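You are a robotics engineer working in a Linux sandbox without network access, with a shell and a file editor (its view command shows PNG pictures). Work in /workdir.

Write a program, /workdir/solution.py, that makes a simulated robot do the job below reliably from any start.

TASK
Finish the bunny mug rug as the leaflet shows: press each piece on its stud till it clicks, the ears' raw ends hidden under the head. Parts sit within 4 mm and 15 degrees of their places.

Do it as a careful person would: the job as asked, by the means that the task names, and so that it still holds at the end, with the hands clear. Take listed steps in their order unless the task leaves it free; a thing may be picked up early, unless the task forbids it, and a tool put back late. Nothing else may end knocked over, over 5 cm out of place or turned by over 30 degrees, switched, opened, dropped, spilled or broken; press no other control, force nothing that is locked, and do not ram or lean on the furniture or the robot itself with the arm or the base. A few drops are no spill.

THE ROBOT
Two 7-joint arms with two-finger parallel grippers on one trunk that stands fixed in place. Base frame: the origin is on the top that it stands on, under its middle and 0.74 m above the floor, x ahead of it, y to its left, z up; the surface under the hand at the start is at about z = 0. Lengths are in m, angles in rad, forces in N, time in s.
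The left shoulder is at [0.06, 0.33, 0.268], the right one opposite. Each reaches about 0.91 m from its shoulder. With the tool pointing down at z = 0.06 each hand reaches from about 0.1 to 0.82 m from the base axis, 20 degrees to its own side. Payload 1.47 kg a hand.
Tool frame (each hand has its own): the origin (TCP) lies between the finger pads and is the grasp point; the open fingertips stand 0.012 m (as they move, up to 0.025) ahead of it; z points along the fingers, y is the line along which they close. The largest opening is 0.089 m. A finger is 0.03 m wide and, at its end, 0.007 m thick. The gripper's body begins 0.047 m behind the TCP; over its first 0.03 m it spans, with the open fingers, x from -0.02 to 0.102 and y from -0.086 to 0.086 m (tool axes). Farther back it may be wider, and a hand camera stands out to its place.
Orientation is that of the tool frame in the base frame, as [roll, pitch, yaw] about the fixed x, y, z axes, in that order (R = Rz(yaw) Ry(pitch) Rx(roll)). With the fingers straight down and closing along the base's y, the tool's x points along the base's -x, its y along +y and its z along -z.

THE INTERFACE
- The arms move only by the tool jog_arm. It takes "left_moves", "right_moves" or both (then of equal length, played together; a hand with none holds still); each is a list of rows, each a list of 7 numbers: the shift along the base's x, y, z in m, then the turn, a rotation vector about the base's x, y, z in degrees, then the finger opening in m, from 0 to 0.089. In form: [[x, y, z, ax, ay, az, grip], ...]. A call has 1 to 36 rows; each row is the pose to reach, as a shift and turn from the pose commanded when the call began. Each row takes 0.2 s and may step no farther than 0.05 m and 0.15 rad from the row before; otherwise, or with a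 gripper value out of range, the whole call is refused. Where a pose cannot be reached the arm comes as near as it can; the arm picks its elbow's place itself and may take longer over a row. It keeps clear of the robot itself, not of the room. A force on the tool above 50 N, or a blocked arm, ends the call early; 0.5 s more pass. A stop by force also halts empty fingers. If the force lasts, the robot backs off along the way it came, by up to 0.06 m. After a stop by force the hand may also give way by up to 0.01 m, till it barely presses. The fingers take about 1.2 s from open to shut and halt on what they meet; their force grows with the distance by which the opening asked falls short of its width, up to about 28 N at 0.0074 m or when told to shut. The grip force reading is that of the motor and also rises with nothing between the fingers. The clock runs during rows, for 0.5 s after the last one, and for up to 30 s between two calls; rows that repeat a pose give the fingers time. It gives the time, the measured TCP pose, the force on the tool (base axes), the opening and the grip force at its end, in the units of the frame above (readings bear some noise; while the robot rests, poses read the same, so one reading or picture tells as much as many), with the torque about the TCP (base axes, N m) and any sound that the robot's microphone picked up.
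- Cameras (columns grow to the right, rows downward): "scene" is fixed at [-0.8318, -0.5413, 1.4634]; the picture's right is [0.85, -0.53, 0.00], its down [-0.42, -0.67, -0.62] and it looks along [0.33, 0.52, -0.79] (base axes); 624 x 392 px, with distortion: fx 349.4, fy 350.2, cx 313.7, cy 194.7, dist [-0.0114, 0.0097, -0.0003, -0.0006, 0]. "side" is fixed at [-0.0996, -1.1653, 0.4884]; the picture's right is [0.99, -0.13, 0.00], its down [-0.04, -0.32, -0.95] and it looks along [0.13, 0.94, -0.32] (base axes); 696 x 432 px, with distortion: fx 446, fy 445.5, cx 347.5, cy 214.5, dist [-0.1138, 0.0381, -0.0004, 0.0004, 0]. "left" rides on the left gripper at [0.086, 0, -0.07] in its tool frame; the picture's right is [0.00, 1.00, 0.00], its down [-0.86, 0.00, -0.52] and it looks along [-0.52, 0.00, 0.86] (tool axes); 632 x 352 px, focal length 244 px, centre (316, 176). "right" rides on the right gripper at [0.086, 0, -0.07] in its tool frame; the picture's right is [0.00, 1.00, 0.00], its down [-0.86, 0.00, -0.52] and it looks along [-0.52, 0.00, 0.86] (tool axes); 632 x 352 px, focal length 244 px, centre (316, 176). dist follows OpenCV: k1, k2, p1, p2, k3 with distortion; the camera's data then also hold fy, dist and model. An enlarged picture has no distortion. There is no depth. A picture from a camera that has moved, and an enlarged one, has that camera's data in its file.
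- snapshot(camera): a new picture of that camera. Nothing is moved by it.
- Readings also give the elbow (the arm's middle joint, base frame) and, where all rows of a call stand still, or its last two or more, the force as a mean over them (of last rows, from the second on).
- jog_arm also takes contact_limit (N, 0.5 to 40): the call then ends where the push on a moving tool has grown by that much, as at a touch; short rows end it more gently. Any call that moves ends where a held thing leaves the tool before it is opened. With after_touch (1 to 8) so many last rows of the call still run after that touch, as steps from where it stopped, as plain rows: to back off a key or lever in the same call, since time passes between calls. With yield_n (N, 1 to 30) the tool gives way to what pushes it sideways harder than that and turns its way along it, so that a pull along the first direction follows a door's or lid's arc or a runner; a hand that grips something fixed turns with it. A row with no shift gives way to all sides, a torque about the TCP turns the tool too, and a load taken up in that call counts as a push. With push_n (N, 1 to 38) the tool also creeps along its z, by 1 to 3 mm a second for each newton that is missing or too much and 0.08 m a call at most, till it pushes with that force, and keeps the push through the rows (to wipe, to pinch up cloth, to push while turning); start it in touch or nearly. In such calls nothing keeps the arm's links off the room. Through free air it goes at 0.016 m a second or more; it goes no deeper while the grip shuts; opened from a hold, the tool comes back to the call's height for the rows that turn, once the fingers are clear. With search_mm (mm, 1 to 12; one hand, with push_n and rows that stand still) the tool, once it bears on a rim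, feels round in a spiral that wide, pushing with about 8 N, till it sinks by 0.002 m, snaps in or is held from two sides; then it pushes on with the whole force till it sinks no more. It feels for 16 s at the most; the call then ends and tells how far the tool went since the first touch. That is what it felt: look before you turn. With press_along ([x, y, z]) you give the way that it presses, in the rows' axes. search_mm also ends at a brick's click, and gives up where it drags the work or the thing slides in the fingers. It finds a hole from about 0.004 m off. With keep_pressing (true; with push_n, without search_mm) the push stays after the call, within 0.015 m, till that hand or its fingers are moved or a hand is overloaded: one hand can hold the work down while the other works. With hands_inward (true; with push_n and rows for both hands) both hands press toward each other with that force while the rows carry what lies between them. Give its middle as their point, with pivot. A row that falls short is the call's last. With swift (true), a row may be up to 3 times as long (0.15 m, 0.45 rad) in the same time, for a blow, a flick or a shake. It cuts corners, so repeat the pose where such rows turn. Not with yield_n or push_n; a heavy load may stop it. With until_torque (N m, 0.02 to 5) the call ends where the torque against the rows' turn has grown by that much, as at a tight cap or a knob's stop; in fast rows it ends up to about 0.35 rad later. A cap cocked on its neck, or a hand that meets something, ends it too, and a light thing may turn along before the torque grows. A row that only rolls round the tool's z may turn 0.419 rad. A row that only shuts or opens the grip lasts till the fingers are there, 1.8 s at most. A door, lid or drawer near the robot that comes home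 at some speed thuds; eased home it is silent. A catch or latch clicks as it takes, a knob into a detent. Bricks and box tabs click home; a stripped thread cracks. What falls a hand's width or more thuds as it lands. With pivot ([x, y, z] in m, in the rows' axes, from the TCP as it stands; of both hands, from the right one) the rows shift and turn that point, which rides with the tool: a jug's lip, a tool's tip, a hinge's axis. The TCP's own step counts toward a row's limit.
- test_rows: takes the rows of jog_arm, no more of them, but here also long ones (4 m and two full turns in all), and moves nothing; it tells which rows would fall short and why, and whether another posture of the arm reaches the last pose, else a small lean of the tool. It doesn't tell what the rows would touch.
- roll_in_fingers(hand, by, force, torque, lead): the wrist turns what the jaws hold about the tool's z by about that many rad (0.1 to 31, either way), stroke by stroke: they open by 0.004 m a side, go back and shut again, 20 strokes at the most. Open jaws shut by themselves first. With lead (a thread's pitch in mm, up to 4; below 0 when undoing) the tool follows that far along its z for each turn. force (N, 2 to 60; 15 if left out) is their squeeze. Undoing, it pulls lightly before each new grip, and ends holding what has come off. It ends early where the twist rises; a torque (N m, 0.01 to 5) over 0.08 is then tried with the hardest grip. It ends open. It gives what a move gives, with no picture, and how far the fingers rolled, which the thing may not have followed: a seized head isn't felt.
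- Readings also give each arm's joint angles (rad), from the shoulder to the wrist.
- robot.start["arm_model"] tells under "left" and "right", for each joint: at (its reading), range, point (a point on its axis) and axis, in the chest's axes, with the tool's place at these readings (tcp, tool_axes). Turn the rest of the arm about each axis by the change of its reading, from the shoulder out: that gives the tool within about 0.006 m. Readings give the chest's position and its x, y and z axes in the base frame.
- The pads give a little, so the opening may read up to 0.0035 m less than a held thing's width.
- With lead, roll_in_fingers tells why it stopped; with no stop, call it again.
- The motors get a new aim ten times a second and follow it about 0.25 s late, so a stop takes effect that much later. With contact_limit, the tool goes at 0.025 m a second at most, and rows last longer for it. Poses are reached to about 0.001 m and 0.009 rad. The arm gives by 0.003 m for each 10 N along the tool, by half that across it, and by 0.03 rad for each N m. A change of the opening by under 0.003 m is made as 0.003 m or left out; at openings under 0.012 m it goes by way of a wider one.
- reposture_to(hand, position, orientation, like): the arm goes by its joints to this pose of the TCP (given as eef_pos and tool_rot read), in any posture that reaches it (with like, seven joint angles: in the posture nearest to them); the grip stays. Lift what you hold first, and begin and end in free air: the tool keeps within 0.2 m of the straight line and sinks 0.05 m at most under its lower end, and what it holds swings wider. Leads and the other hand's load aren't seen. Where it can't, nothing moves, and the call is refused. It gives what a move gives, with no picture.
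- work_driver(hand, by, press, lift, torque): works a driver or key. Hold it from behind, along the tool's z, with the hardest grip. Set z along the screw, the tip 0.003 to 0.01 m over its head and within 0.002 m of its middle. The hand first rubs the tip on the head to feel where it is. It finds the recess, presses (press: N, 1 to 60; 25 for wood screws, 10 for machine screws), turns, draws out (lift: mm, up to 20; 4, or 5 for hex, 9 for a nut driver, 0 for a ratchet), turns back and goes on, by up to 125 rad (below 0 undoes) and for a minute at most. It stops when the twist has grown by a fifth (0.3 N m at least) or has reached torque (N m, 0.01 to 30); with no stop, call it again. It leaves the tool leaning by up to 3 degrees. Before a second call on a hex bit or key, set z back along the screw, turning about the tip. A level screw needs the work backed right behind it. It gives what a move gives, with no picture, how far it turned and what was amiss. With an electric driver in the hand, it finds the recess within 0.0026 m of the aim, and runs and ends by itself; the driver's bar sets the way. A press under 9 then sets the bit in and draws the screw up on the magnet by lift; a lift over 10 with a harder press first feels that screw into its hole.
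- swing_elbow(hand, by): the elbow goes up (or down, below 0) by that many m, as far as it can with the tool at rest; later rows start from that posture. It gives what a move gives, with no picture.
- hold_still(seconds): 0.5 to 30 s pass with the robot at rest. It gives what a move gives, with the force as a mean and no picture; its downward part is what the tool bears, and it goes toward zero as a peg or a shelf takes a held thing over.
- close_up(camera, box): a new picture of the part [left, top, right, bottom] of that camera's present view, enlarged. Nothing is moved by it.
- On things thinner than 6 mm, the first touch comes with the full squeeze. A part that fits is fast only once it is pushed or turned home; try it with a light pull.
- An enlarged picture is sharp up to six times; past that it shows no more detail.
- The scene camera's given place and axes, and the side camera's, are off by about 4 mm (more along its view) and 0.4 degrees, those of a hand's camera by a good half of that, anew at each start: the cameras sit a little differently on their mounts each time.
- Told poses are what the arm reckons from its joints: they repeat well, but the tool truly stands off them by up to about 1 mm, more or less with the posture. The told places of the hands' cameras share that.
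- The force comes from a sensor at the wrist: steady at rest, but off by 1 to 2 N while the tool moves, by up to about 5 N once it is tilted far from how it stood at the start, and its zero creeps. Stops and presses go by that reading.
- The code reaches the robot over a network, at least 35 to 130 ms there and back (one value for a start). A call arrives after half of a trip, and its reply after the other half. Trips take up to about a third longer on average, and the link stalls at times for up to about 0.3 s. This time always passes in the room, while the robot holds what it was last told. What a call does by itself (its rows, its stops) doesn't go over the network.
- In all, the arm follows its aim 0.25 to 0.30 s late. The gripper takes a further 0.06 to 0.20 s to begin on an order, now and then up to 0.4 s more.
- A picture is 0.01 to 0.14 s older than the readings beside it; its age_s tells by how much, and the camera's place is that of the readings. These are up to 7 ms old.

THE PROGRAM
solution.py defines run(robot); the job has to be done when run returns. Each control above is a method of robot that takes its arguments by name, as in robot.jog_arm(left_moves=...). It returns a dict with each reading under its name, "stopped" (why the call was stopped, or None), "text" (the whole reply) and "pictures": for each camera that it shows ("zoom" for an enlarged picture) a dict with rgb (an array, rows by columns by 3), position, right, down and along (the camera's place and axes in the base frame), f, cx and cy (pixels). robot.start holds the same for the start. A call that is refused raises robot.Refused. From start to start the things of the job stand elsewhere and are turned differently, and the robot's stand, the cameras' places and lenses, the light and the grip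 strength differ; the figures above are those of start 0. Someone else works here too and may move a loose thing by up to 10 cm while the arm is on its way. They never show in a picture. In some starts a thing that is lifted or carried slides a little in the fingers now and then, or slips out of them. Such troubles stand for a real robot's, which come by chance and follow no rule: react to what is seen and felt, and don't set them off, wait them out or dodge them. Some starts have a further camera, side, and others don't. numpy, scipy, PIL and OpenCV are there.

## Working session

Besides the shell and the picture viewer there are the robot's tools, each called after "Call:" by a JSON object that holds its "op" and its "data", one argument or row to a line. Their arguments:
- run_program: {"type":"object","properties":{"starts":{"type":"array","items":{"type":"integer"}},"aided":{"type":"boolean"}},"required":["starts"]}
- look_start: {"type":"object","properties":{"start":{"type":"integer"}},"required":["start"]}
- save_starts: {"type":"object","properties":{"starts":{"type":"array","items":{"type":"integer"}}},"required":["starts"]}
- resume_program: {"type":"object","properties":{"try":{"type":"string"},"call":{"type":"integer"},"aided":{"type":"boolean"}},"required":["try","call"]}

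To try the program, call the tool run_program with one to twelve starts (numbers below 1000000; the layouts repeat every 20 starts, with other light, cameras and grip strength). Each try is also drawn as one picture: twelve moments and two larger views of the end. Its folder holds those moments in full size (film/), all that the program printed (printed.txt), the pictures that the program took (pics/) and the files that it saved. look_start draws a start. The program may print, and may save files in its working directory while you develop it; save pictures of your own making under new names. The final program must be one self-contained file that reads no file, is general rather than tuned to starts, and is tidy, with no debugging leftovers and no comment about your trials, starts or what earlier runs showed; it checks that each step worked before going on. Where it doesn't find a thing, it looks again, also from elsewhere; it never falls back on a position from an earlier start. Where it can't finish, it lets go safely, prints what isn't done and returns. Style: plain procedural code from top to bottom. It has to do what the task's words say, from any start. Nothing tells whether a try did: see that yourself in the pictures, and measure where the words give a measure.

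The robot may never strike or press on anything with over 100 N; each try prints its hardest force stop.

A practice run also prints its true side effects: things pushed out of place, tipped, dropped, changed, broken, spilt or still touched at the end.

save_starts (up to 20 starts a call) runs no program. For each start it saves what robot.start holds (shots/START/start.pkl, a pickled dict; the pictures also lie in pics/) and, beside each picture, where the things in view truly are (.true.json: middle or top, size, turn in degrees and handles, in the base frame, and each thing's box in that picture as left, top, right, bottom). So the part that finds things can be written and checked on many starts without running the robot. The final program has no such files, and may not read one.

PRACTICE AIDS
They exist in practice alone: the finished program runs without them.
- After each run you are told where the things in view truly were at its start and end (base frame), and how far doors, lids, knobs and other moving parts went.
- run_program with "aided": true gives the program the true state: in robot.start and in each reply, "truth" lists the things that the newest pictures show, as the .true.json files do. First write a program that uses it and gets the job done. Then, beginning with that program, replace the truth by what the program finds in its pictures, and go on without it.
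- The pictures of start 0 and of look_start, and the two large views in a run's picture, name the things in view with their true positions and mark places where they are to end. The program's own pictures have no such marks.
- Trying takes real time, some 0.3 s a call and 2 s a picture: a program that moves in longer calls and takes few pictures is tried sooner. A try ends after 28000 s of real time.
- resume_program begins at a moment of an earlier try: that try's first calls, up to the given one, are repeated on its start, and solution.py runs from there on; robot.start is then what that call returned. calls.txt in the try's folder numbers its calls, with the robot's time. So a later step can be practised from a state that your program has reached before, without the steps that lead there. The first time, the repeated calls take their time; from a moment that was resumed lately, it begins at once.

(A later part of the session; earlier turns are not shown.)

```bash
cd /workdir; mkdir -p src; cat > src/motion.py <<'EOF'
# ---------------------------------------------------------------- moving the arms

def wrap(angle):
    return (angle + np.pi) % (2 * np.pi) - np.pi


def heading(angle):
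    return np.array([np.cos(angle), np.sin(angle), 0.0])


def upright(yaw, lean=0.0):
    """Fingers down, the hand camera looking along yaw; lean turns its view toward the vertical."""
    return Rotation.from_euler("yz", [lean + np.pi, yaw]).as_matrix()


def tool(job, hand):
    reading = job["reading"]
    return np.array(reading[hand + "_eef_pos"]), Rotation.from_euler("xyz", reading[hand + "_tool_rot"]).as_matrix()


def yaw_and_lean(axes):
    yaw = np.arctan2(-axes[0, 1], axes[1, 1])
    return yaw, np.arctan2(-axes[:, 2] @ heading(yaw), -axes[2, 2])


def polar(job, hand, position):
    """Distance and bearing of a point from the foot of an arm."""
    offset = position[:2] - job["foot"][hand]
    return np.hypot(*offset), np.arctan2(offset[1], offset[0])


def tip_reach(opening):
    """How far the fingertips stand ahead of the TCP."""
    return np.sqrt(0.055 ** 2 - (opening / 2 - 0.009) ** 2) - 0.0297


def jog(job, hand, rows, **options):
    """Plays rows of (shift, turn in rad) with the hand's present grip."""
    moves = [[*map(float, shift), *map(float, np.degrees(turn)), float(job["grip"][hand])] for shift, turn in rows]
    job["reading"] = job["robot"].jog_arm(**{hand + "_moves": moves}, **options)
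    return job["reading"]


def set_grip(job, hand, opening):
    job["grip"][hand] = float(np.clip(opening, 0.0, WIDEST))
    return jog(job, hand, [(np.zeros(3), np.zeros(3))] * 3)[hand + "_width"]


def move(job, hand, position, axes, step=0.03, **options):
    """A short straight move."""
    here, now = tool(job, hand)
    shift, turn = position - here, Rotation.from_matrix(axes @ now.T).as_rotvec()
    count = int(np.clip(np.ceil(max(np.linalg.norm(shift) / step, np.linalg.norm(turn) / 0.12)), 1, 34))
    rows = [(shift * k / count, turn * k / count) for k in range(1, count + 1)]
    return jog(job, hand, rows + rows[-1:], **options)


def route(job, hand, position, axes):
    """Poses on an arc round the arm's foot, the wrist turning the way that its last joint allows."""
    here, now = tool(job, hand)
    ends = []
    for point, frame in ((here, now), (position, axes)):
        distance, bearing = polar(job, hand, point)
        yaw, lean = yaw_and_lean(frame)
        ends.append(np.array([distance, bearing, point[2], wrap(yaw - bearing - np.pi), lean]))
    wrist = SIDE[hand] * job["reading"][hand + "_joint angles"][6]
    ends[0][3] = wrist + wrap(ends[0][3] - wrist)
    change = ends[1] - ends[0]
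    length = np.linalg.norm([change[0], change[1] * max(ends[0][0], ends[1][0]), change[2]])
    count = int(np.ceil(max(length / 0.04, np.hypot(change[1] + change[3], change[4]) / 0.135, 1)))
    poses = []
    for k in range(1, count + 1):
        distance, bearing, height, wrist, lean = ends[0] + change * k / count
        point = np.append(job["foot"][hand], height) + distance * heading(bearing)
        poses.append((point, upright(bearing + np.pi + wrist, lean)))
    return poses[:-1] + [(position, axes)]


def as_rows(job, hand, poses):
    here, now = tool(job, hand)
    return [(point - here, Rotation.from_matrix(frame @ now.T).as_rotvec()) for point, frame in poses]


def travel(job, hand, position, axes):
    """A long move through free air; tells whether the hand got there."""
    poses = route(job, hand, position, axes)
    poses.append(poses[-1])
    for first in range(0, len(poses), 36):
        if jog(job, hand, as_rows(job, hand, poses[first:first + 36]))["stopped"]:
            break
    here, now = tool(job, hand)
    return np.linalg.norm(here - position) < 0.006 and Rotation.from_matrix(axes @ now.T).magnitude() < 0.04


def in_reach(job, hand, position, axes, then=()):
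    """Whether the arm can travel to this pose and go on through the poses after it."""
    poses = route(job, hand, position, axes)[::-1][::3][::-1] + list(then)
    moves = [[*map(float, shift), *map(float, np.degrees(turn)), float(job["grip"][hand])]
             for shift, turn in as_rows(job, hand, poses)]
    answer = job["robot"].test_rows(**{hand + "_moves": moves})["text"]
    if "fall short" in answer: print(hand, position.round(3), np.degrees(yaw_and_lean(axes)).round(), answer[:200])
    return "fall short" not in answer


def park(job, hand):
    """Swings an arm out to its own side, clear of the work and of the other arm."""
    position = np.append(job["foot"][hand], 0.25) + 0.36 * heading(SIDE[hand] * 1.3)
    here, now = tool(job, hand)
    if np.linalg.norm(here - position) < 0.02:
        return
    axes = upright(SIDE[hand] * 1.3 + np.pi)
    if here[2] < 0.14:
        move(job, hand, np.append(here[:2], 0.15), now)
    travel(job, hand, position, axes)
    if abs(job["reading"][hand + "_joint angles"][2]) > 0.3:
        job["reading"] = job["robot"].reposture_to(
            hand=hand, position=position.tolist(), orientation=Rotation.from_matrix(axes).as_euler("xyz").tolist(),
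            like=[-1.3, -0.4, 0.0, 2.3, 0.0, 1.2, 0.0])


def other(hand):
    return "left" if hand == "right" else "right"

EOF
cat > src/head0.py <<'EOF'
import cv2
import numpy as np
from scipy.optimize import least_squares
from scipy.spatial.transform import Rotation
import pickle
SIDE = {"left": 1, "right": -1}
WIDEST = 0.089
CAMERA_AT = np.array([0.086, 0.0, -0.07])
EOF
cat > dev/collect1.py <<'EOF'
def shot(job,hand,out,tag,aim=None,k=1,**extra):
    robot=job['robot']
    if aim is None:
        r=robot.snapshot(camera=hand); p=r['pictures'][hand]
    else:
        here,A=tool(job,hand)
        d=(np.array(aim)-here)@A-CAMERA_AT
        z=d@[-0.5158,0,0.8567]; u=316+244.2*d[1]/z; v=176+244.2*(d@[-0.8567,0,-0.5158])/z
        w,h=632/k,352/k
        l=np.clip(u-w/2,0,632-w);t=np.clip(v-h/2,0,352-h)
        r=robot.close_up(camera=hand,box=[int(l),int(t),int(l+w),int(t+h)]); p=r['pictures']['zoom']
    out.append(dict(tag=tag,hand=hand,pic=p,truth=r['truth'],tool=tool(job,hand),w=job['reading'][hand+'_width'],q=job['reading'][hand+'_joint angles'],**extra))
    return r['truth']
def run(robot):
    job=dict(robot=robot,reading=robot.start,grip=dict(left=WIDEST,right=WIDEST),foot={h:np.array(robot.start['arm_model'][h]['point'][0][:2]) for h in SIDE})
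    out=[]
    rug=[t for t in robot.start['truth'] if 'rug' in t['name']][0]
    c=np.array(rug['centre']);c[2]=0.009
    things=[]
    for hand in ('left','right'):
        park(job,other(hand))
        s=SIDE[hand]
        job['grip'][hand]=WIDEST
        for y in (0.36,0.11):
            A=upright(s*np.pi/2,0.45)
            ok=travel(job,hand,np.array([0.36,c[1]+s*(y+0.03),0.33])-A@CAMERA_AT,A)
            for t in shot(job,hand,out,'survey'):
                if not any(o['centre']==t['centre'] for o in things): things.append(t)
            if not ok: print('survey not reached',hand,y)
        for yaw,lean in ((s*90,0.3),(180,0.0),(-s*90,0.3),(0,0.0),(0,0.4))[:4]:
            A=upright(np.radians(yaw),lean)
            ok=travel(job,hand,c+[0,0,0.21]-(0.08-lean*0.2)*heading(np.radians(yaw))-A@CAMERA_AT,A)
            shot(job,hand,out,'cal',c,1.4)
            if not ok: print('cal not reached',hand,yaw,job['reading'][hand+'_joint angles'])
    for t in sorted([t for t in things if t['size'][0]<0.1 and 'fabric' not in t['name']],key=lambda t:t['centre'][1]):
        X=np.array(t['centre']);up=np.radians(t['yaw']+90);name=t['name'].split()[-1]
        w=dict(ear=0.034,head=0.06,bow=0.048).get(name,t['size'][0])
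        G=X-0.05*heading(up)*(name=='ear')
        yaws=[up+np.pi/2*(name=='head')+k*np.pi for k in (0,1)] if name not in('eye','nose') else np.arange(8)*np.pi/4
        opts=[]
        for hand in SIDE:
            r,b=polar(job,hand,G)
            for yaw in yaws:
                rho=abs(wrap(yaw-b-np.pi))
                cam=G-0.102*heading(yaw)
                if cam[0]>c[0]+0.22 or r<0.19: continue
                opts.append((abs(r-0.42)+0.03*rho+0.3*(rho>2.9)+0.3*(r<0.23),hand,yaw))
        for cost,hand,yaw in sorted(opts):
            park(job,other(hand))
            job['grip'][hand]=w+0.016
            A=upright(yaw)
            if in_reach(job,hand,np.append(G[:2],0.09),A,[(np.append(G[:2],0.028),A)]): break
        else:
            print('UNREACHABLE',t);continue
        ok=travel(job,hand,np.append(G[:2],0.09),A)
        print(name,hand,X,round(np.degrees(yaw)),ok,job['reading'][hand+'_joint angles'])
        shot(job,hand,out,'pre',X,1.5 if name=='ear' else 2.5,name=name,X=X)
    pickle.dump(out,open('data.pkl','wb'))
EOF
cat src/head0.py src/motion.py dev/collect1.py > solution.py; python3 -c "
exec(open('solution.py').read())
print(upright(0.3,0.2).round(2), yaw_and_lean(upright(0.3,0.2)))"
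```

```text
[[-0.94 -0.3  -0.19]
 [-0.29  0.96 -0.06]
 [ 0.2  -0.   -0.98]] (np.float64(0.3), np.float64(0.2))
```

Call:
{"op": "run_program", "data": {
  "starts": [1,5,7,12],
  "aided": true
}}

```text
start 1: the program crashed; ended at 64 s after 28 calls; force stops 0; side effects: none; picture: runs/011_start1/film.png
truly, at the start (base frame, m): padded floral ear middle [0.456, 0.261, 0.008], turned -168.0 degrees; padded floral ear middle [0.236, -0.334, 0.008], turned 167.0 degrees; felt paw middle [0.282, 0.278, 0.008], turned -175.0 degrees; felt paw middle [0.204, -0.129, 0.008], turned -64.0 degrees; dotted bow middle [0.239, 0.027, 0.008], turned 53.0 degrees; felt carrot middle [0.33, -0.36, 0.008], turned -143.0 degrees; felt bunny head middle [0.212, 0.157, 0.01], turned 158.0 degrees; button eye middle [0.149, -0.248, 0.005], turned 134.0 degrees; button nose middle [0.456, -0.383, 0.008], turned 120.0 degrees; leaflet middle [0.677, -0.03, 0.133], turned -90.0 degrees; bunny mug rug middle [0.387, -0.03, 0.014], turned -90.0 degrees; teal class mat middle [0.382, -0.03, 0.002], turned -90.0 degrees
truly, at the end (base frame, m): padded floral ear middle [0.456, 0.261, 0.008], turned -168.0 degrees; padded floral ear middle [0.236, -0.334, 0.008], turned 167.0 degrees; felt paw middle [0.282, 0.278, 0.008], turned -175.0 degrees; felt paw middle [0.204, -0.129, 0.008], turned -64.0 degrees; dotted bow middle [0.239, 0.027, 0.008], turned 53.0 degrees; felt carrot middle [0.33, -0.36, 0.008], turned -143.0 degrees; felt bunny head middle [0.212, 0.157, 0.01], turned 158.0 degrees; button eye middle [0.149, -0.248, 0.005], turned 134.0 degrees; button nose middle [0.456, -0.383, 0.008], turned 120.0 degrees; bunny mug rug middle [0.387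, -0.03, 0.014], turned -90.0 degrees; teal class mat middle [0.382, -0.03, 0.002], turned -90.0 degrees; leaflet middle [0.677, -0.03, 0.133], turned -90.0 degrees
Traceback (most recent call last):
  File "solution.py", line 166, in run
    for t in sorted([t for t in things if t['size'][0]<0.1 and 'fabric' not in t['name']],key=lambda t:t['centre'][1]):
                                          ~^^^^^^^^
KeyError: 'size'

start 5: the program crashed; ended at 64 s after 29 calls; force stops 0; side effects: none; picture: runs/011_start5/film.png
truly, at the start (base frame, m): padded floral ear middle [0.402, 0.405, 0.008], turned -86.0 degrees; padded floral ear middle [0.37, -0.19, 0.008], turned -145.0 degrees; felt paw middle [0.252, 0.154, 0.008], turned -88.0 degrees; felt paw middle [0.238, -0.079, 0.008], turned -153.0 degrees; dotted bow middle [0.513, 0.292, 0.008], turned 152.0 degrees; felt carrot middle [0.205, -0.283, 0.008], turned -56.0 degrees; felt bunny head middle [0.206, 0.254, 0.01], turned 50.0 degrees; button eye middle [0.254, -0.336, 0.008], turned 46.0 degrees; button eye middle [0.355, -0.325, 0.008], turned 90.0 degrees; button nose middle [0.52, -0.32, 0.008], turned -178.0 degrees; leaflet middle [0.677, 0.02, 0.133], turned -90.0 degrees; bunny mug rug middle [0.387, 0.02, 0.014], turned -90.0 degrees; teal class mat middle [0.382, 0.02, 0.002], turned -90.0 degrees
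truly, at the end (base frame, m): padded floral ear middle [0.402, 0.405, 0.008], turned -86.0 degrees; padded floral ear middle [0.37, -0.19, 0.008], turned -145.0 degrees; felt paw middle [0.252, 0.154, 0.008], turned -88.0 degrees; felt paw middle [0.238, -0.079, 0.008], turned -153.0 degrees; dotted bow middle [0.513, 0.292, 0.008], turned 152.0 degrees; felt carrot middle [0.205, -0.283, 0.008], turned -56.0 degrees; felt bunny head middle [0.206, 0.254, 0.01], turned 50.0 degrees; button eye middle [0.254, -0.336, 0.008], turned 46.0 degrees; button eye middle [0.355, -0.325, 0.008], turned 90.0 degrees; button nose middle [0.52, -0.32, 0.008], turned -178.0 degrees; bunny mug rug middle [0.387, 0.02, 0.014], turned -90.0 degrees; teal class mat middle [0.382, 0.02, 0.002], turned -90.0 degrees; leaflet middle [0.677, 0.02, 0.133], turned -90.0 degrees
Traceback (most recent call last):
  File "solution.py", line 166, in run
    for t in sorted([t for t in things if t['size'][0]<0.1 and 'fabric' not in t['name']],key=lambda t:t['centre'][1]):
                                          ~^^^^^^^^
KeyError: 'size'

start 7: the program crashed; ended at 65 s after 28 calls; force stops 0; side effects: none; picture: runs/011_start7/film.png
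truly, at the start (base frame, m): padded floral ear middle [0.414, 0.111, 0.008], turned -103.0 degrees; padded floral ear middle [0.167, -0.11, 0.008], turned 132.0 degrees; felt paw middle [0.3, 0.223, 0.008], turned 136.0 degrees; felt paw middle [0.36, -0.512, 0.005], turned 144.0 degrees; dotted bow middle [0.486, 0.209, 0.008], turned 135.0 degrees; felt carrot middle [0.241, -0.461, 0.008], turned -89.0 degrees; felt bunny head middle [0.194, 0.166, 0.01], turned 166.0 degrees; button eye middle [0.458, -0.32, 0.008], turned 128.0 degrees; button eye middle [0.5, -0.186, 0.008], turned -112.0 degrees; button nose middle [0.255, -0.327, 0.008], turned 100.0 degrees; bunny mug rug middle [0.337, -0.08, 0.014], turned -90.0 degrees; teal class mat middle [0.332, -0.08, 0.002], turned -90.0 degrees; leaflet middle [0.627, -0.08, 0.133], turned -90.0 degrees
truly, at the end (base frame, m): padded floral ear middle [0.414, 0.111, 0.008], turned -103.0 degrees; padded floral ear middle [0.167, -0.11, 0.008], turned 132.0 degrees; felt paw middle [0.3, 0.223, 0.008], turned 136.0 degrees; felt paw middle [0.36, -0.512, 0.005], turned 144.0 degrees; dotted bow middle [0.486, 0.209, 0.008], turned 135.0 degrees; felt carrot middle [0.241, -0.461, 0.008], turned -89.0 degrees; felt bunny head middle [0.194, 0.166, 0.01], turned 166.0 degrees; button eye middle [0.458, -0.32, 0.008], turned 128.0 degrees; button eye middle [0.5, -0.186, 0.008], turned -112.0 degrees; button nose middle [0.255, -0.327, 0.008], turned 100.0 degrees; bunny mug rug middle [0.337, -0.08, 0.014], turned -90.0 degrees; teal class mat middle [0.332, -0.08, 0.002], turned -90.0 degrees; leaflet middle [0.627, -0.08, 0.133], turned -90.0 degrees
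Traceback (most recent call last):
  File "solution.py", line 166, in run
    for t in sorted([t for t in things if t['size'][0]<0.1 and 'fabric' not in t['name']],key=lambda t:t['centre'][1]):
                                          ~^^^^^^^^
KeyError: 'size'

start 12: the program crashed; ended at 64 s after 28 calls; force stops 0; side effects: none; picture: runs/011_start12/film.png
truly, at the start (base frame, m): padded floral ear middle [0.254, 0.233, 0.008], turned -79.0 degrees; padded floral ear middle [0.51, -0.337, 0.008], turned -17.0 degrees; felt paw middle [0.545, 0.096, 0.008], turned 170.0 degrees; felt paw middle [0.262, -0.456, 0.008], turned 153.0 degrees; dotted bow middle [0.403, 0.287, 0.008], turned 150.0 degrees; felt carrot middle [0.396, -0.398, 0.008], turned 47.0 degrees; felt bunny head middle [0.178, 0.054, 0.009], turned 18.0 degrees; button eye middle [0.323, -0.465, 0.007], turned -2.0 degrees; button eye middle [0.361, -0.247, 0.008], turned 33.0 degrees; button nose middle [0.463, -0.451, 0.008], turned -111.0 degrees; bunny mug rug middle [0.387, -0.08, 0.014], turned -90.0 degrees; teal class mat middle [0.382, -0.08, 0.002], turned -90.0 degrees; leaflet middle [0.677, -0.08, 0.133], turned -90.0 degrees
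truly, at the end (base frame, m): padded floral ear middle [0.254, 0.233, 0.008], turned -79.0 degrees; padded floral ear middle [0.51, -0.337, 0.008], turned -17.0 degrees; felt paw middle [0.545, 0.096, 0.008], turned 170.0 degrees; felt paw middle [0.262, -0.456, 0.008], turned 153.0 degrees; dotted bow middle [0.403, 0.287, 0.008], turned 150.0 degrees; felt carrot middle [0.396, -0.398, 0.008], turned 47.0 degrees; felt bunny head middle [0.178, 0.054, 0.009], turned 18.0 degrees; button eye middle [0.323, -0.465, 0.007], turned -2.0 degrees; button eye middle [0.361, -0.247, 0.008], turned 33.0 degrees; button nose middle [0.463, -0.451, 0.008], turned -111.0 degrees; bunny mug rug middle [0.387, -0.08, 0.014], turned -90.0 degrees; teal class mat middle [0.382, -0.08, 0.002], turned -90.0 degrees; leaflet middle [0.677, -0.08, 0.133], turned -90.0 degrees
Traceback (most recent call last):
  File "solution.py", line 166, in run
    for t in sorted([t for t in things if t['size'][0]<0.1 and 'fabric' not in t['name']],key=lambda t:t['centre'][1]):
                                          ~^^^^^^^^
KeyError: 'size'
```

```bash
cd /workdir; sed -i "s/if t\['size'\]\[0\]<0.1 and 'fabric' not in t\['name'\]/if 'size' in t and t['size'][0]<0.1/" dev/collect1.py; sed -i "s/^        print(name,hand,X,round/        if not ok or abs(job['reading'][hand+'_joint angles'][2])>0.6: print(name,hand,X,round/" dev/collect1.py; cat src/head0.py src/motion.py dev/collect1.py > solution.py
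```

```text
(no output)
```

Call:
{"op": "run_program", "data": {
  "starts": [1,7],
  "aided": true
}}

```text
start 1: the program ran to its end; ended at 143 s after 79 calls; force stops 0; side effects: none; picture: runs/012_start1/film.png
truly, at the start (base frame, m): padded floral ear middle [0.456, 0.261, 0.008], turned -168.0 degrees; padded floral ear middle [0.236, -0.334, 0.008], turned 167.0 degrees; felt paw middle [0.282, 0.278, 0.008], turned -175.0 degrees; felt paw middle [0.204, -0.129, 0.008], turned -64.0 degrees; dotted bow middle [0.239, 0.027, 0.008], turned 53.0 degrees; felt carrot middle [0.33, -0.36, 0.008], turned -143.0 degrees; felt bunny head middle [0.212, 0.157, 0.01], turned 158.0 degrees; button eye middle [0.149, -0.248, 0.005], turned 134.0 degrees; button nose middle [0.456, -0.383, 0.008], turned 120.0 degrees; leaflet middle [0.677, -0.03, 0.133], turned -90.0 degrees; bunny mug rug middle [0.387, -0.03, 0.014], turned -90.0 degrees; teal class mat middle [0.382, -0.03, 0.002], turned -90.0 degrees
truly, at the end (base frame, m): padded floral ear middle [0.456, 0.261, 0.008], turned -168.0 degrees; padded floral ear middle [0.236, -0.334, 0.008], turned 167.0 degrees; felt paw middle [0.282, 0.278, 0.008], turned -175.0 degrees; felt paw middle [0.204, -0.129, 0.008], turned -64.0 degrees; dotted bow middle [0.239, 0.027, 0.008], turned 53.0 degrees; felt carrot middle [0.33, -0.36, 0.008], turned -143.0 degrees; felt bunny head middle [0.212, 0.157, 0.01], turned 158.0 degrees; button eye middle [0.149, -0.248, 0.005], turned 134.0 degrees; button nose middle [0.456, -0.383, 0.008], turned 120.0 degrees; bunny mug rug middle [0.387, -0.03, 0.014], turned -90.0 degrees; teal class mat middle [0.382, -0.03, 0.002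], turned -90.0 degrees
; it does with the tool turned by [
left [ 0.149 -0.248  0.09 ] [45. -0.] left hand would fall short: row 1, 2, 3 (row 1: the arm would meet the other arm; short by 0.028 m and 0.14 rad; no clear posture reaches the last pose from here; it does with the tool turned by [-0.3
left [ 0.149 -0.248  0.09 ] [180.  -0.] left hand would fall short: row 1, 2, 3, 4, 5, 6 (row 1: the arm would meet the other arm; short by 0.011 m and 0.175 rad; no clear posture reaches the last pose from here; it does with the tool turne
left [ 0.149 -0.248  0.09 ] [-0. -0.] left hand would fall short: row 2, 3, 4, 5 (row 2: the arm would meet the other arm; short by 0.027 m and 0.332 rad; no clear posture reaches the last pose from here; it does with the tool turned by [
left [ 0.149 -0.248  0.09 ] [-135.   -0.] left hand would fall short: row 1, 2, 3, 4, 5, 6, 7, 8 (row 1: the arm would meet the other arm; short by 0.007 m and 0.157 rad; no clear posture reaches the last pose from here; it does with the tool
left [ 0.149 -0.248  0.09 ] [-45.  -0.] left hand would fall short: row 2, 3, 4, 5, 6, 7 (row 2: the arm would meet the other arm; short by 0.011 m and 0.227 rad; no clear posture reaches the last pose from here; it does with the tool turne
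left [ 0.149 -0.248  0.09 ] [-90.  -0.] left hand would fall short: row 2, 3, 4, 5, 6, 7, 8, 9, 10 (row 2: the arm would meet the other arm; short by 0.013 m and 0.419 rad; no clear posture reaches the last pose from here; it does with the 
UNREACHABLE {'name': 'button eye', 'centre': [0.149, -0.248, 0.005], 'size': [0.014, 0.014, 0.01], 'yaw': 134.0, 'tilt': 0, 'foot_top_z': [0.0, 0.01]}
paw left [ 0.204 -0.129  0.008] 26 True [0.133, 0.613, 1.222, 2.129, -0.744, 0.927, -0.904]
eye left [ 0.256 -0.117  0.008] 135 True [0.335, 0.386, 0.859, 2.131, -0.419, 0.798, 0.674]
right [0.239 0.027 0.09 ] [-37.  -0.] right hand would fall short: row 9, 10, 11 (row 9: the arm would meet the robot's body; short by 0.018 m and 1.082 rad; another posture of the arm reaches the last pose)
bow right [0.239 0.027 0.008] 143 True [-0.466, -0.284, 1.585, 2.468, 0.442, 0.721, 1.428]
right [0.212 0.157 0.09 ] [-22.  -0.] right hand would fall short: row 9, 10 (row 9: the arm would meet the robot's body; short by 0.003 m and 1.134 rad; another posture of the arm reaches the last pose)
head right [0.212 0.157 0.01 ] 518 True [-0.96, -0.552, 2.145, 2.025, 0.599, 0.894, 1.237]
paw right [0.282 0.278 0.008] -85 True [0.707, 0.915, 0.791, 1.333, -0.658, 1.157, -0.103]

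start 7: the program ran to its end; ended at 164 s after 76 calls; force stops 0; side effects: bunny leaflet is still touched; picture: runs/012_start7/film.png
truly, at the start (base frame, m): padded floral ear middle [0.414, 0.111, 0.008], turned -103.0 degrees; padded floral ear middle [0.167, -0.11, 0.008], turned 132.0 degrees; felt paw middle [0.3, 0.223, 0.008], turned 136.0 degrees; felt paw middle [0.36, -0.512, 0.005], turned 144.0 degrees; dotted bow middle [0.486, 0.209, 0.008], turned 135.0 degrees; felt carrot middle [0.241, -0.461, 0.008], turned -89.0 degrees; felt bunny head middle [0.194, 0.166, 0.01], turned 166.0 degrees; button eye middle [0.458, -0.32, 0.008], turned 128.0 degrees; button eye middle [0.5, -0.186, 0.008], turned -112.0 degrees; button nose middle [0.255, -0.327, 0.008], turned 100.0 degrees; bunny mug rug middle [0.337, -0.08, 0.014], turned -90.0 degrees; teal class mat middle [0.332, -0.08, 0.002], turned -90.0 degrees; leaflet middle [0.627, -0.08, 0.133], turned -90.0 degrees
truly, at the end (base frame, m): padded floral ear middle [0.218, 0.306, 0.008], turned -55.0 degrees; padded floral ear middle [0.152, -0.116, 0.008], turned 146.0 degrees; felt paw middle [0.185, 0.327, 0.005], turned 39.0 degrees; felt paw middle [0.36, -0.512, 0.005], turned 144.0 degrees; dotted bow middle [0.381, 0.399, 0.005], turned 24.0 degrees; felt carrot middle [0.24, -0.462, 0.008], turned -88.0 degrees; felt bunny head middle [0.194, 0.166, 0.01], turned 166.0 degrees; button nose middle [0.254, -0.328, 0.008], turned 100.0 degrees; leaflet middle [0.351, 0.14, 0.032], turned -65.0 degrees; bunny mug rug middle [0.297, -0.066, 0.014], turned -82.0 degrees; teal class mat middle [0.331, -0.081, 0.002], turned -90.0 degrees
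left [ 0.241 -0.461  0.09 ] [-179.   -0.] left hand would fall short: row 16, 17, 18, 19, 20 (row 16: the arm is stretched; short by 0.072 m and 0.035 rad; no clear posture reaches the last pose from here)
left [ 0.241 -0.461  0.09 ] [ 1. -0.] left hand would fall short: row 14, 15, 16, 17, 18, 19, 20 (row 14: joint 7 at its end (1 is at the shoulder); short by 0.023 m and 1.466 rad; no clear posture reaches the last pose from here)
nose left [ 0.255 -0.327  0.008] 90 True [0.888, 1.052, 0.768, 1.045, -0.682, 1.267, -0.01]
eye right [ 0.458 -0.32   0.008] 225 False [-0.538, -0.021, 0.559, 2.478, 0.028, 0.663, -0.787]
eye right [ 0.5   -0.186  0.008] 270 False [-0.506, 0.202, 0.789, 2.295, -0.147, 0.621, -1.038]
left [ 0.204 -0.077  0.09 ] [42. -0.] left hand would fall short: row 9, 10, 11 (row 9: the arm would meet the robot's body; short by 0.025 m and 1.292 rad; another posture of the arm reaches the last pose)
ear left [ 0.167 -0.11   0.008] 222 True [0.059, 0.262, 1.176, 2.351, -0.374, 0.728, 2.246]
ear left [0.414 0.111 0.008] 167 True [-1.159, 0.492, 1.73, 2.548, -0.696, 0.81, 0.885]
head right [0.194 0.166 0.01 ] 526 True [0.429, 0.545, 0.962, 2.009, -0.576, 0.894, 1.95]
left [0.486 0.209 0.09 ] [45. -0.] left hand would fall short: row 9, 10, 11 (row 9: joint 7 at its end (1 is at the shoulder); short by 0.005 m and 0.454 rad; another posture of the arm reaches the last pose)
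right [0.486 0.209 0.09 ] [45. -0.] right hand would fall short: row 8, 9, 10, 11, 12 (row 8: joint 7 at its end (1 is at the shoulder); short by 0.01 m and 0.611 rad; another posture of the arm reaches the last pose)
UNREACHABLE {'name': 'dotted bow', 'centre': [0.486, 0.209, 0.008], 'size': [0.048, 0.023, 0.01], 'yaw': 135.0, 'tilt': 0, 'foot_top_z': [0.003, 0.014]}
paw right [0.3   0.223 0.008] 226 False [0.499, 0.761, 0.852, 1.616, -0.658, 1.023, 0.756]
```

```bash
cd /workdir; ls; cat src/head0.py; cat src/motion.py; cat dev/collect1.py
```

```text
dev
pics
runs
shots
solution.py
src
start0
import cv2
import numpy as np
from scipy.optimize import least_squares
from scipy.spatial.transform import Rotation
import pickle
SIDE = {"left": 1, "right": -1}
WIDEST = 0.089
CAMERA_AT = np.array([0.086, 0.0, -0.07])
# ---------------------------------------------------------------- moving the arms

def wrap(angle):
    return (angle + np.pi) % (2 * np.pi) - np.pi


def heading(angle):
    return np.array([np.cos(angle), np.sin(angle), 0.0])


def upright(yaw, lean=0.0):
    """Fingers down, the hand camera looking along yaw; lean turns its view toward the vertical."""
    return Rotation.from_euler("yz", [lean + np.pi, yaw]).as_matrix()


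def tool(job, hand):
    reading = job["reading"]
    return np.array(reading[hand + "_eef_pos"]), Rotation.from_euler("xyz", reading[hand + "_tool_rot"]).as_matrix()


def yaw_and_lean(axes):
    yaw = np.arctan2(-axes[0, 1], axes[1, 1])
    return yaw, np.arctan2(-axes[:, 2] @ heading(yaw), -axes[2, 2])


def polar(job, hand, position):
    """Distance and bearing of a point from the foot of an arm."""
    offset = position[:2] - job["foot"][hand]
    return np.hypot(*offset), np.arctan2(offset[1], offset[0])


def tip_reach(opening):
    """How far the fingertips stand ahead of the TCP."""
    return np.sqrt(0.055 ** 2 - (opening / 2 - 0.009) ** 2) - 0.0297


def jog(job, hand, rows, **options):
    """Plays rows of (shift, turn in rad) with the hand's present grip."""
    moves = [[*map(float, shift), *map(float, np.degrees(turn)), float(job["grip"][hand])] for shift, turn in rows]
    job["reading"] = job["robot"].jog_arm(**{hand + "_moves": moves}, **options)
    return job["reading"]


def set_grip(job, hand, opening):
    job["grip"][hand] = float(np.clip(opening, 0.0, WIDEST))
    return jog(job, hand, [(np.zeros(3), np.zeros(3))] * 3)[hand + "_width"]


def move(job, hand, position, axes, step=0.03, **options):
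    """A short straight move."""
    here, now = tool(job, hand)
    shift, turn = position - here, Rotation.from_matrix(axes @ now.T).as_rotvec()
    count = int(np.clip(np.ceil(max(np.linalg.norm(shift) / step, np.linalg.norm(turn) / 0.12)), 1, 34))
    rows = [(shift * k / count, turn * k / count) for k in range(1, count + 1)]
    return jog(job, hand, rows + rows[-1:], **options)


def route(job, hand, position, axes):
    """Poses on an arc round the arm's foot, the wrist turning the way that its last joint allows."""
    here, now = tool(job, hand)
    ends = []
    for point, frame in ((here, now), (position, axes)):
        distance, bearing = polar(job, hand, point)
        yaw, lean = yaw_and_lean(frame)
        ends.append(np.array([distance, bearing, point[2], wrap(yaw - bearing - np.pi), lean]))
    wrist = SIDE[hand] * job["reading"][hand + "_joint angles"][6]
    ends[0][3] = wrist + wrap(ends[0][3] - wrist)
    change = ends[1] - ends[0]
    length = np.linalg.norm([change[0], change[1] * max(ends[0][0], ends[1][0]), change[2]])
    count = int(np.ceil(max(length / 0.04, np.hypot(change[1] + change[3], change[4]) / 0.135, 1)))
    poses = []
    for k in range(1, count + 1):
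        distance, bearing, height, wrist, lean = ends[0] + change * k / count
        point = np.append(job["foot"][hand], height) + distance * heading(bearing)
        poses.append((point, upright(bearing + np.pi + wrist, lean)))
    return poses[:-1] + [(position, axes)]


def as_rows(job, hand, poses):
    here, now = tool(job, hand)
    return [(point - here, Rotation.from_matrix(frame @ now.T).as_rotvec()) for point, frame in poses]


def travel(job, hand, position, axes):
    """A long move through free air; tells whether the hand got there."""
    poses = route(job, hand, position, axes)
    poses.append(poses[-1])
    for first in range(0, len(poses), 36):
        if jog(job, hand, as_rows(job, hand, poses[first:first + 36]))["stopped"]:
            break
    here, now = tool(job, hand)
    return np.linalg.norm(here - position) < 0.006 and Rotation.from_matrix(axes @ now.T).magnitude() < 0.04


def in_reach(job, hand, position, axes, then=()):
    """Whether the arm can travel to this pose and go on through the poses after it."""
    poses = route(job, hand, position, axes)[::-1][::3][::-1] + list(then)
    moves = [[*map(float, shift), *map(float, np.degrees(turn)), float(job["grip"][hand])]
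             for shift, turn in as_rows(job, hand, poses)]
    answer = job["robot"].test_rows(**{hand + "_moves": moves})["text"]
    if "fall short" in answer: print(hand, position.round(3), np.degrees(yaw_and_lean(axes)).round(), answer[:200])
    return "fall short" not in answer


def park(job, hand):
    """Swings an arm out to its own side, clear of the work and of the other arm."""
    position = np.append(job["foot"][hand], 0.25) + 0.36 * heading(SIDE[hand] * 1.3)
    here, now = tool(job, hand)
    if np.linalg.norm(here - position) < 0.02:
        return
    axes = upright(SIDE[hand] * 1.3 + np.pi)
    if here[2] < 0.14:
        move(job, hand, np.append(here[:2], 0.15), now)
    travel(job, hand, position, axes)
    if abs(job["reading"][hand + "_joint angles"][2]) > 0.3:
        job["reading"] = job["robot"].reposture_to(
            hand=hand, position=position.tolist(), orientation=Rotation.from_matrix(axes).as_euler("xyz").tolist(),
            like=[-1.3, -0.4, 0.0, 2.3, 0.0, 1.2, 0.0])


def other(hand):
    return "left" if hand == "right" else "right"

def shot(job,hand,out,tag,aim=None,k=1,**extra):
    robot=job['robot']
    if aim is None:
        r=robot.snapshot(camera=hand); p=r['pictures'][hand]
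    else:
        here,A=tool(job,hand)
        d=(np.array(aim)-here)@A-CAMERA_AT
        z=d@[-0.5158,0,0.8567]; u=316+244.2*d[1]/z; v=176+244.2*(d@[-0.8567,0,-0.5158])/z
        w,h=632/k,352/k
        l=np.clip(u-w/2,0,632-w);t=np.clip(v-h/2,0,352-h)
        r=robot.close_up(camera=hand,box=[int(l),int(t),int(l+w),int(t+h)]); p=r['pictures']['zoom']
    out.append(dict(tag=tag,hand=hand,pic=p,truth=r['truth'],tool=tool(job,hand),w=job['reading'][hand+'_width'],q=job['reading'][hand+'_joint angles'],**extra))
    return r['truth']
def run(robot):
    job=dict(robot=robot,reading=robot.start,grip=dict(left=WIDEST,right=WIDEST),foot={h:np.array(robot.start['arm_model'][h]['point'][0][:2]) for h in SIDE})
    out=[]
    rug=[t for t in robot.start['truth'] if 'rug' in t['name']][0]
    c=np.array(rug['centre']);c[2]=0.009
    things=[]
    for hand in ('left','right'):
        park(job,other(hand))
        s=SIDE[hand]
        job['grip'][hand]=WIDEST
        for y in (0.36,0.11):
            A=upright(s*np.pi/2,0.45)
            ok=travel(job,hand,np.array([0.36,c[1]+s*(y+0.03),0.33])-A@CAMERA_AT,A)
            for t in shot(job,hand,out,'survey'):
                if not any(o['centre']==t['centre'] for o in things): things.append(t)
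            if not ok: print('survey not reached',hand,y)
        for yaw,lean in ((s*90,0.3),(180,0.0),(-s*90,0.3),(0,0.0),(0,0.4))[:4]:
            A=upright(np.radians(yaw),lean)
            ok=travel(job,hand,c+[0,0,0.21]-(0.08-lean*0.2)*heading(np.radians(yaw))-A@CAMERA_AT,A)
            shot(job,hand,out,'cal',c,1.4)
            if not ok: print('cal not reached',hand,yaw,job['reading'][hand+'_joint angles'])
    for t in sorted([t for t in things if 'size' in t and t['size'][0]<0.1],key=lambda t:t['centre'][1]):
        X=np.array(t['centre']);up=np.radians(t['yaw']+90);name=t['name'].split()[-1]
        w=dict(ear=0.034,head=0.06,bow=0.048).get(name,t['size'][0])
        G=X-0.05*heading(up)*(name=='ear')
        yaws=[up+np.pi/2*(name=='head')+k*np.pi for k in (0,1)] if name not in('eye','nose') else np.arange(8)*np.pi/4
        opts=[]
        for hand in SIDE:
            r,b=polar(job,hand,G)
            for yaw in yaws:
                rho=abs(wrap(yaw-b-np.pi))
                cam=G-0.102*heading(yaw)
                if cam[0]>c[0]+0.22 or r<0.19: continue
                opts.append((abs(r-0.42)+0.03*rho+0.3*(rho>2.9)+0.3*(r<0.23),hand,yaw))
        for cost,hand,yaw in sorted(opts):
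            park(job,other(hand))
            job['grip'][hand]=w+0.016
            A=upright(yaw)
            if in_reach(job,hand,np.append(G[:2],0.09),A,[(np.append(G[:2],0.028),A)]): break
        else:
            print('UNREACHABLE',t);continue
        ok=travel(job,hand,np.append(G[:2],0.09),A)
        if not ok or abs(job['reading'][hand+'_joint angles'][2])>0.6: print(name,hand,X,round(np.degrees(yaw)),ok,job['reading'][hand+'_joint angles'])
        shot(job,hand,out,'pre',X,1.5 if name=='ear' else 2.5,name=name,X=X)
    pickle.dump(out,open('data.pkl','wb'))
```

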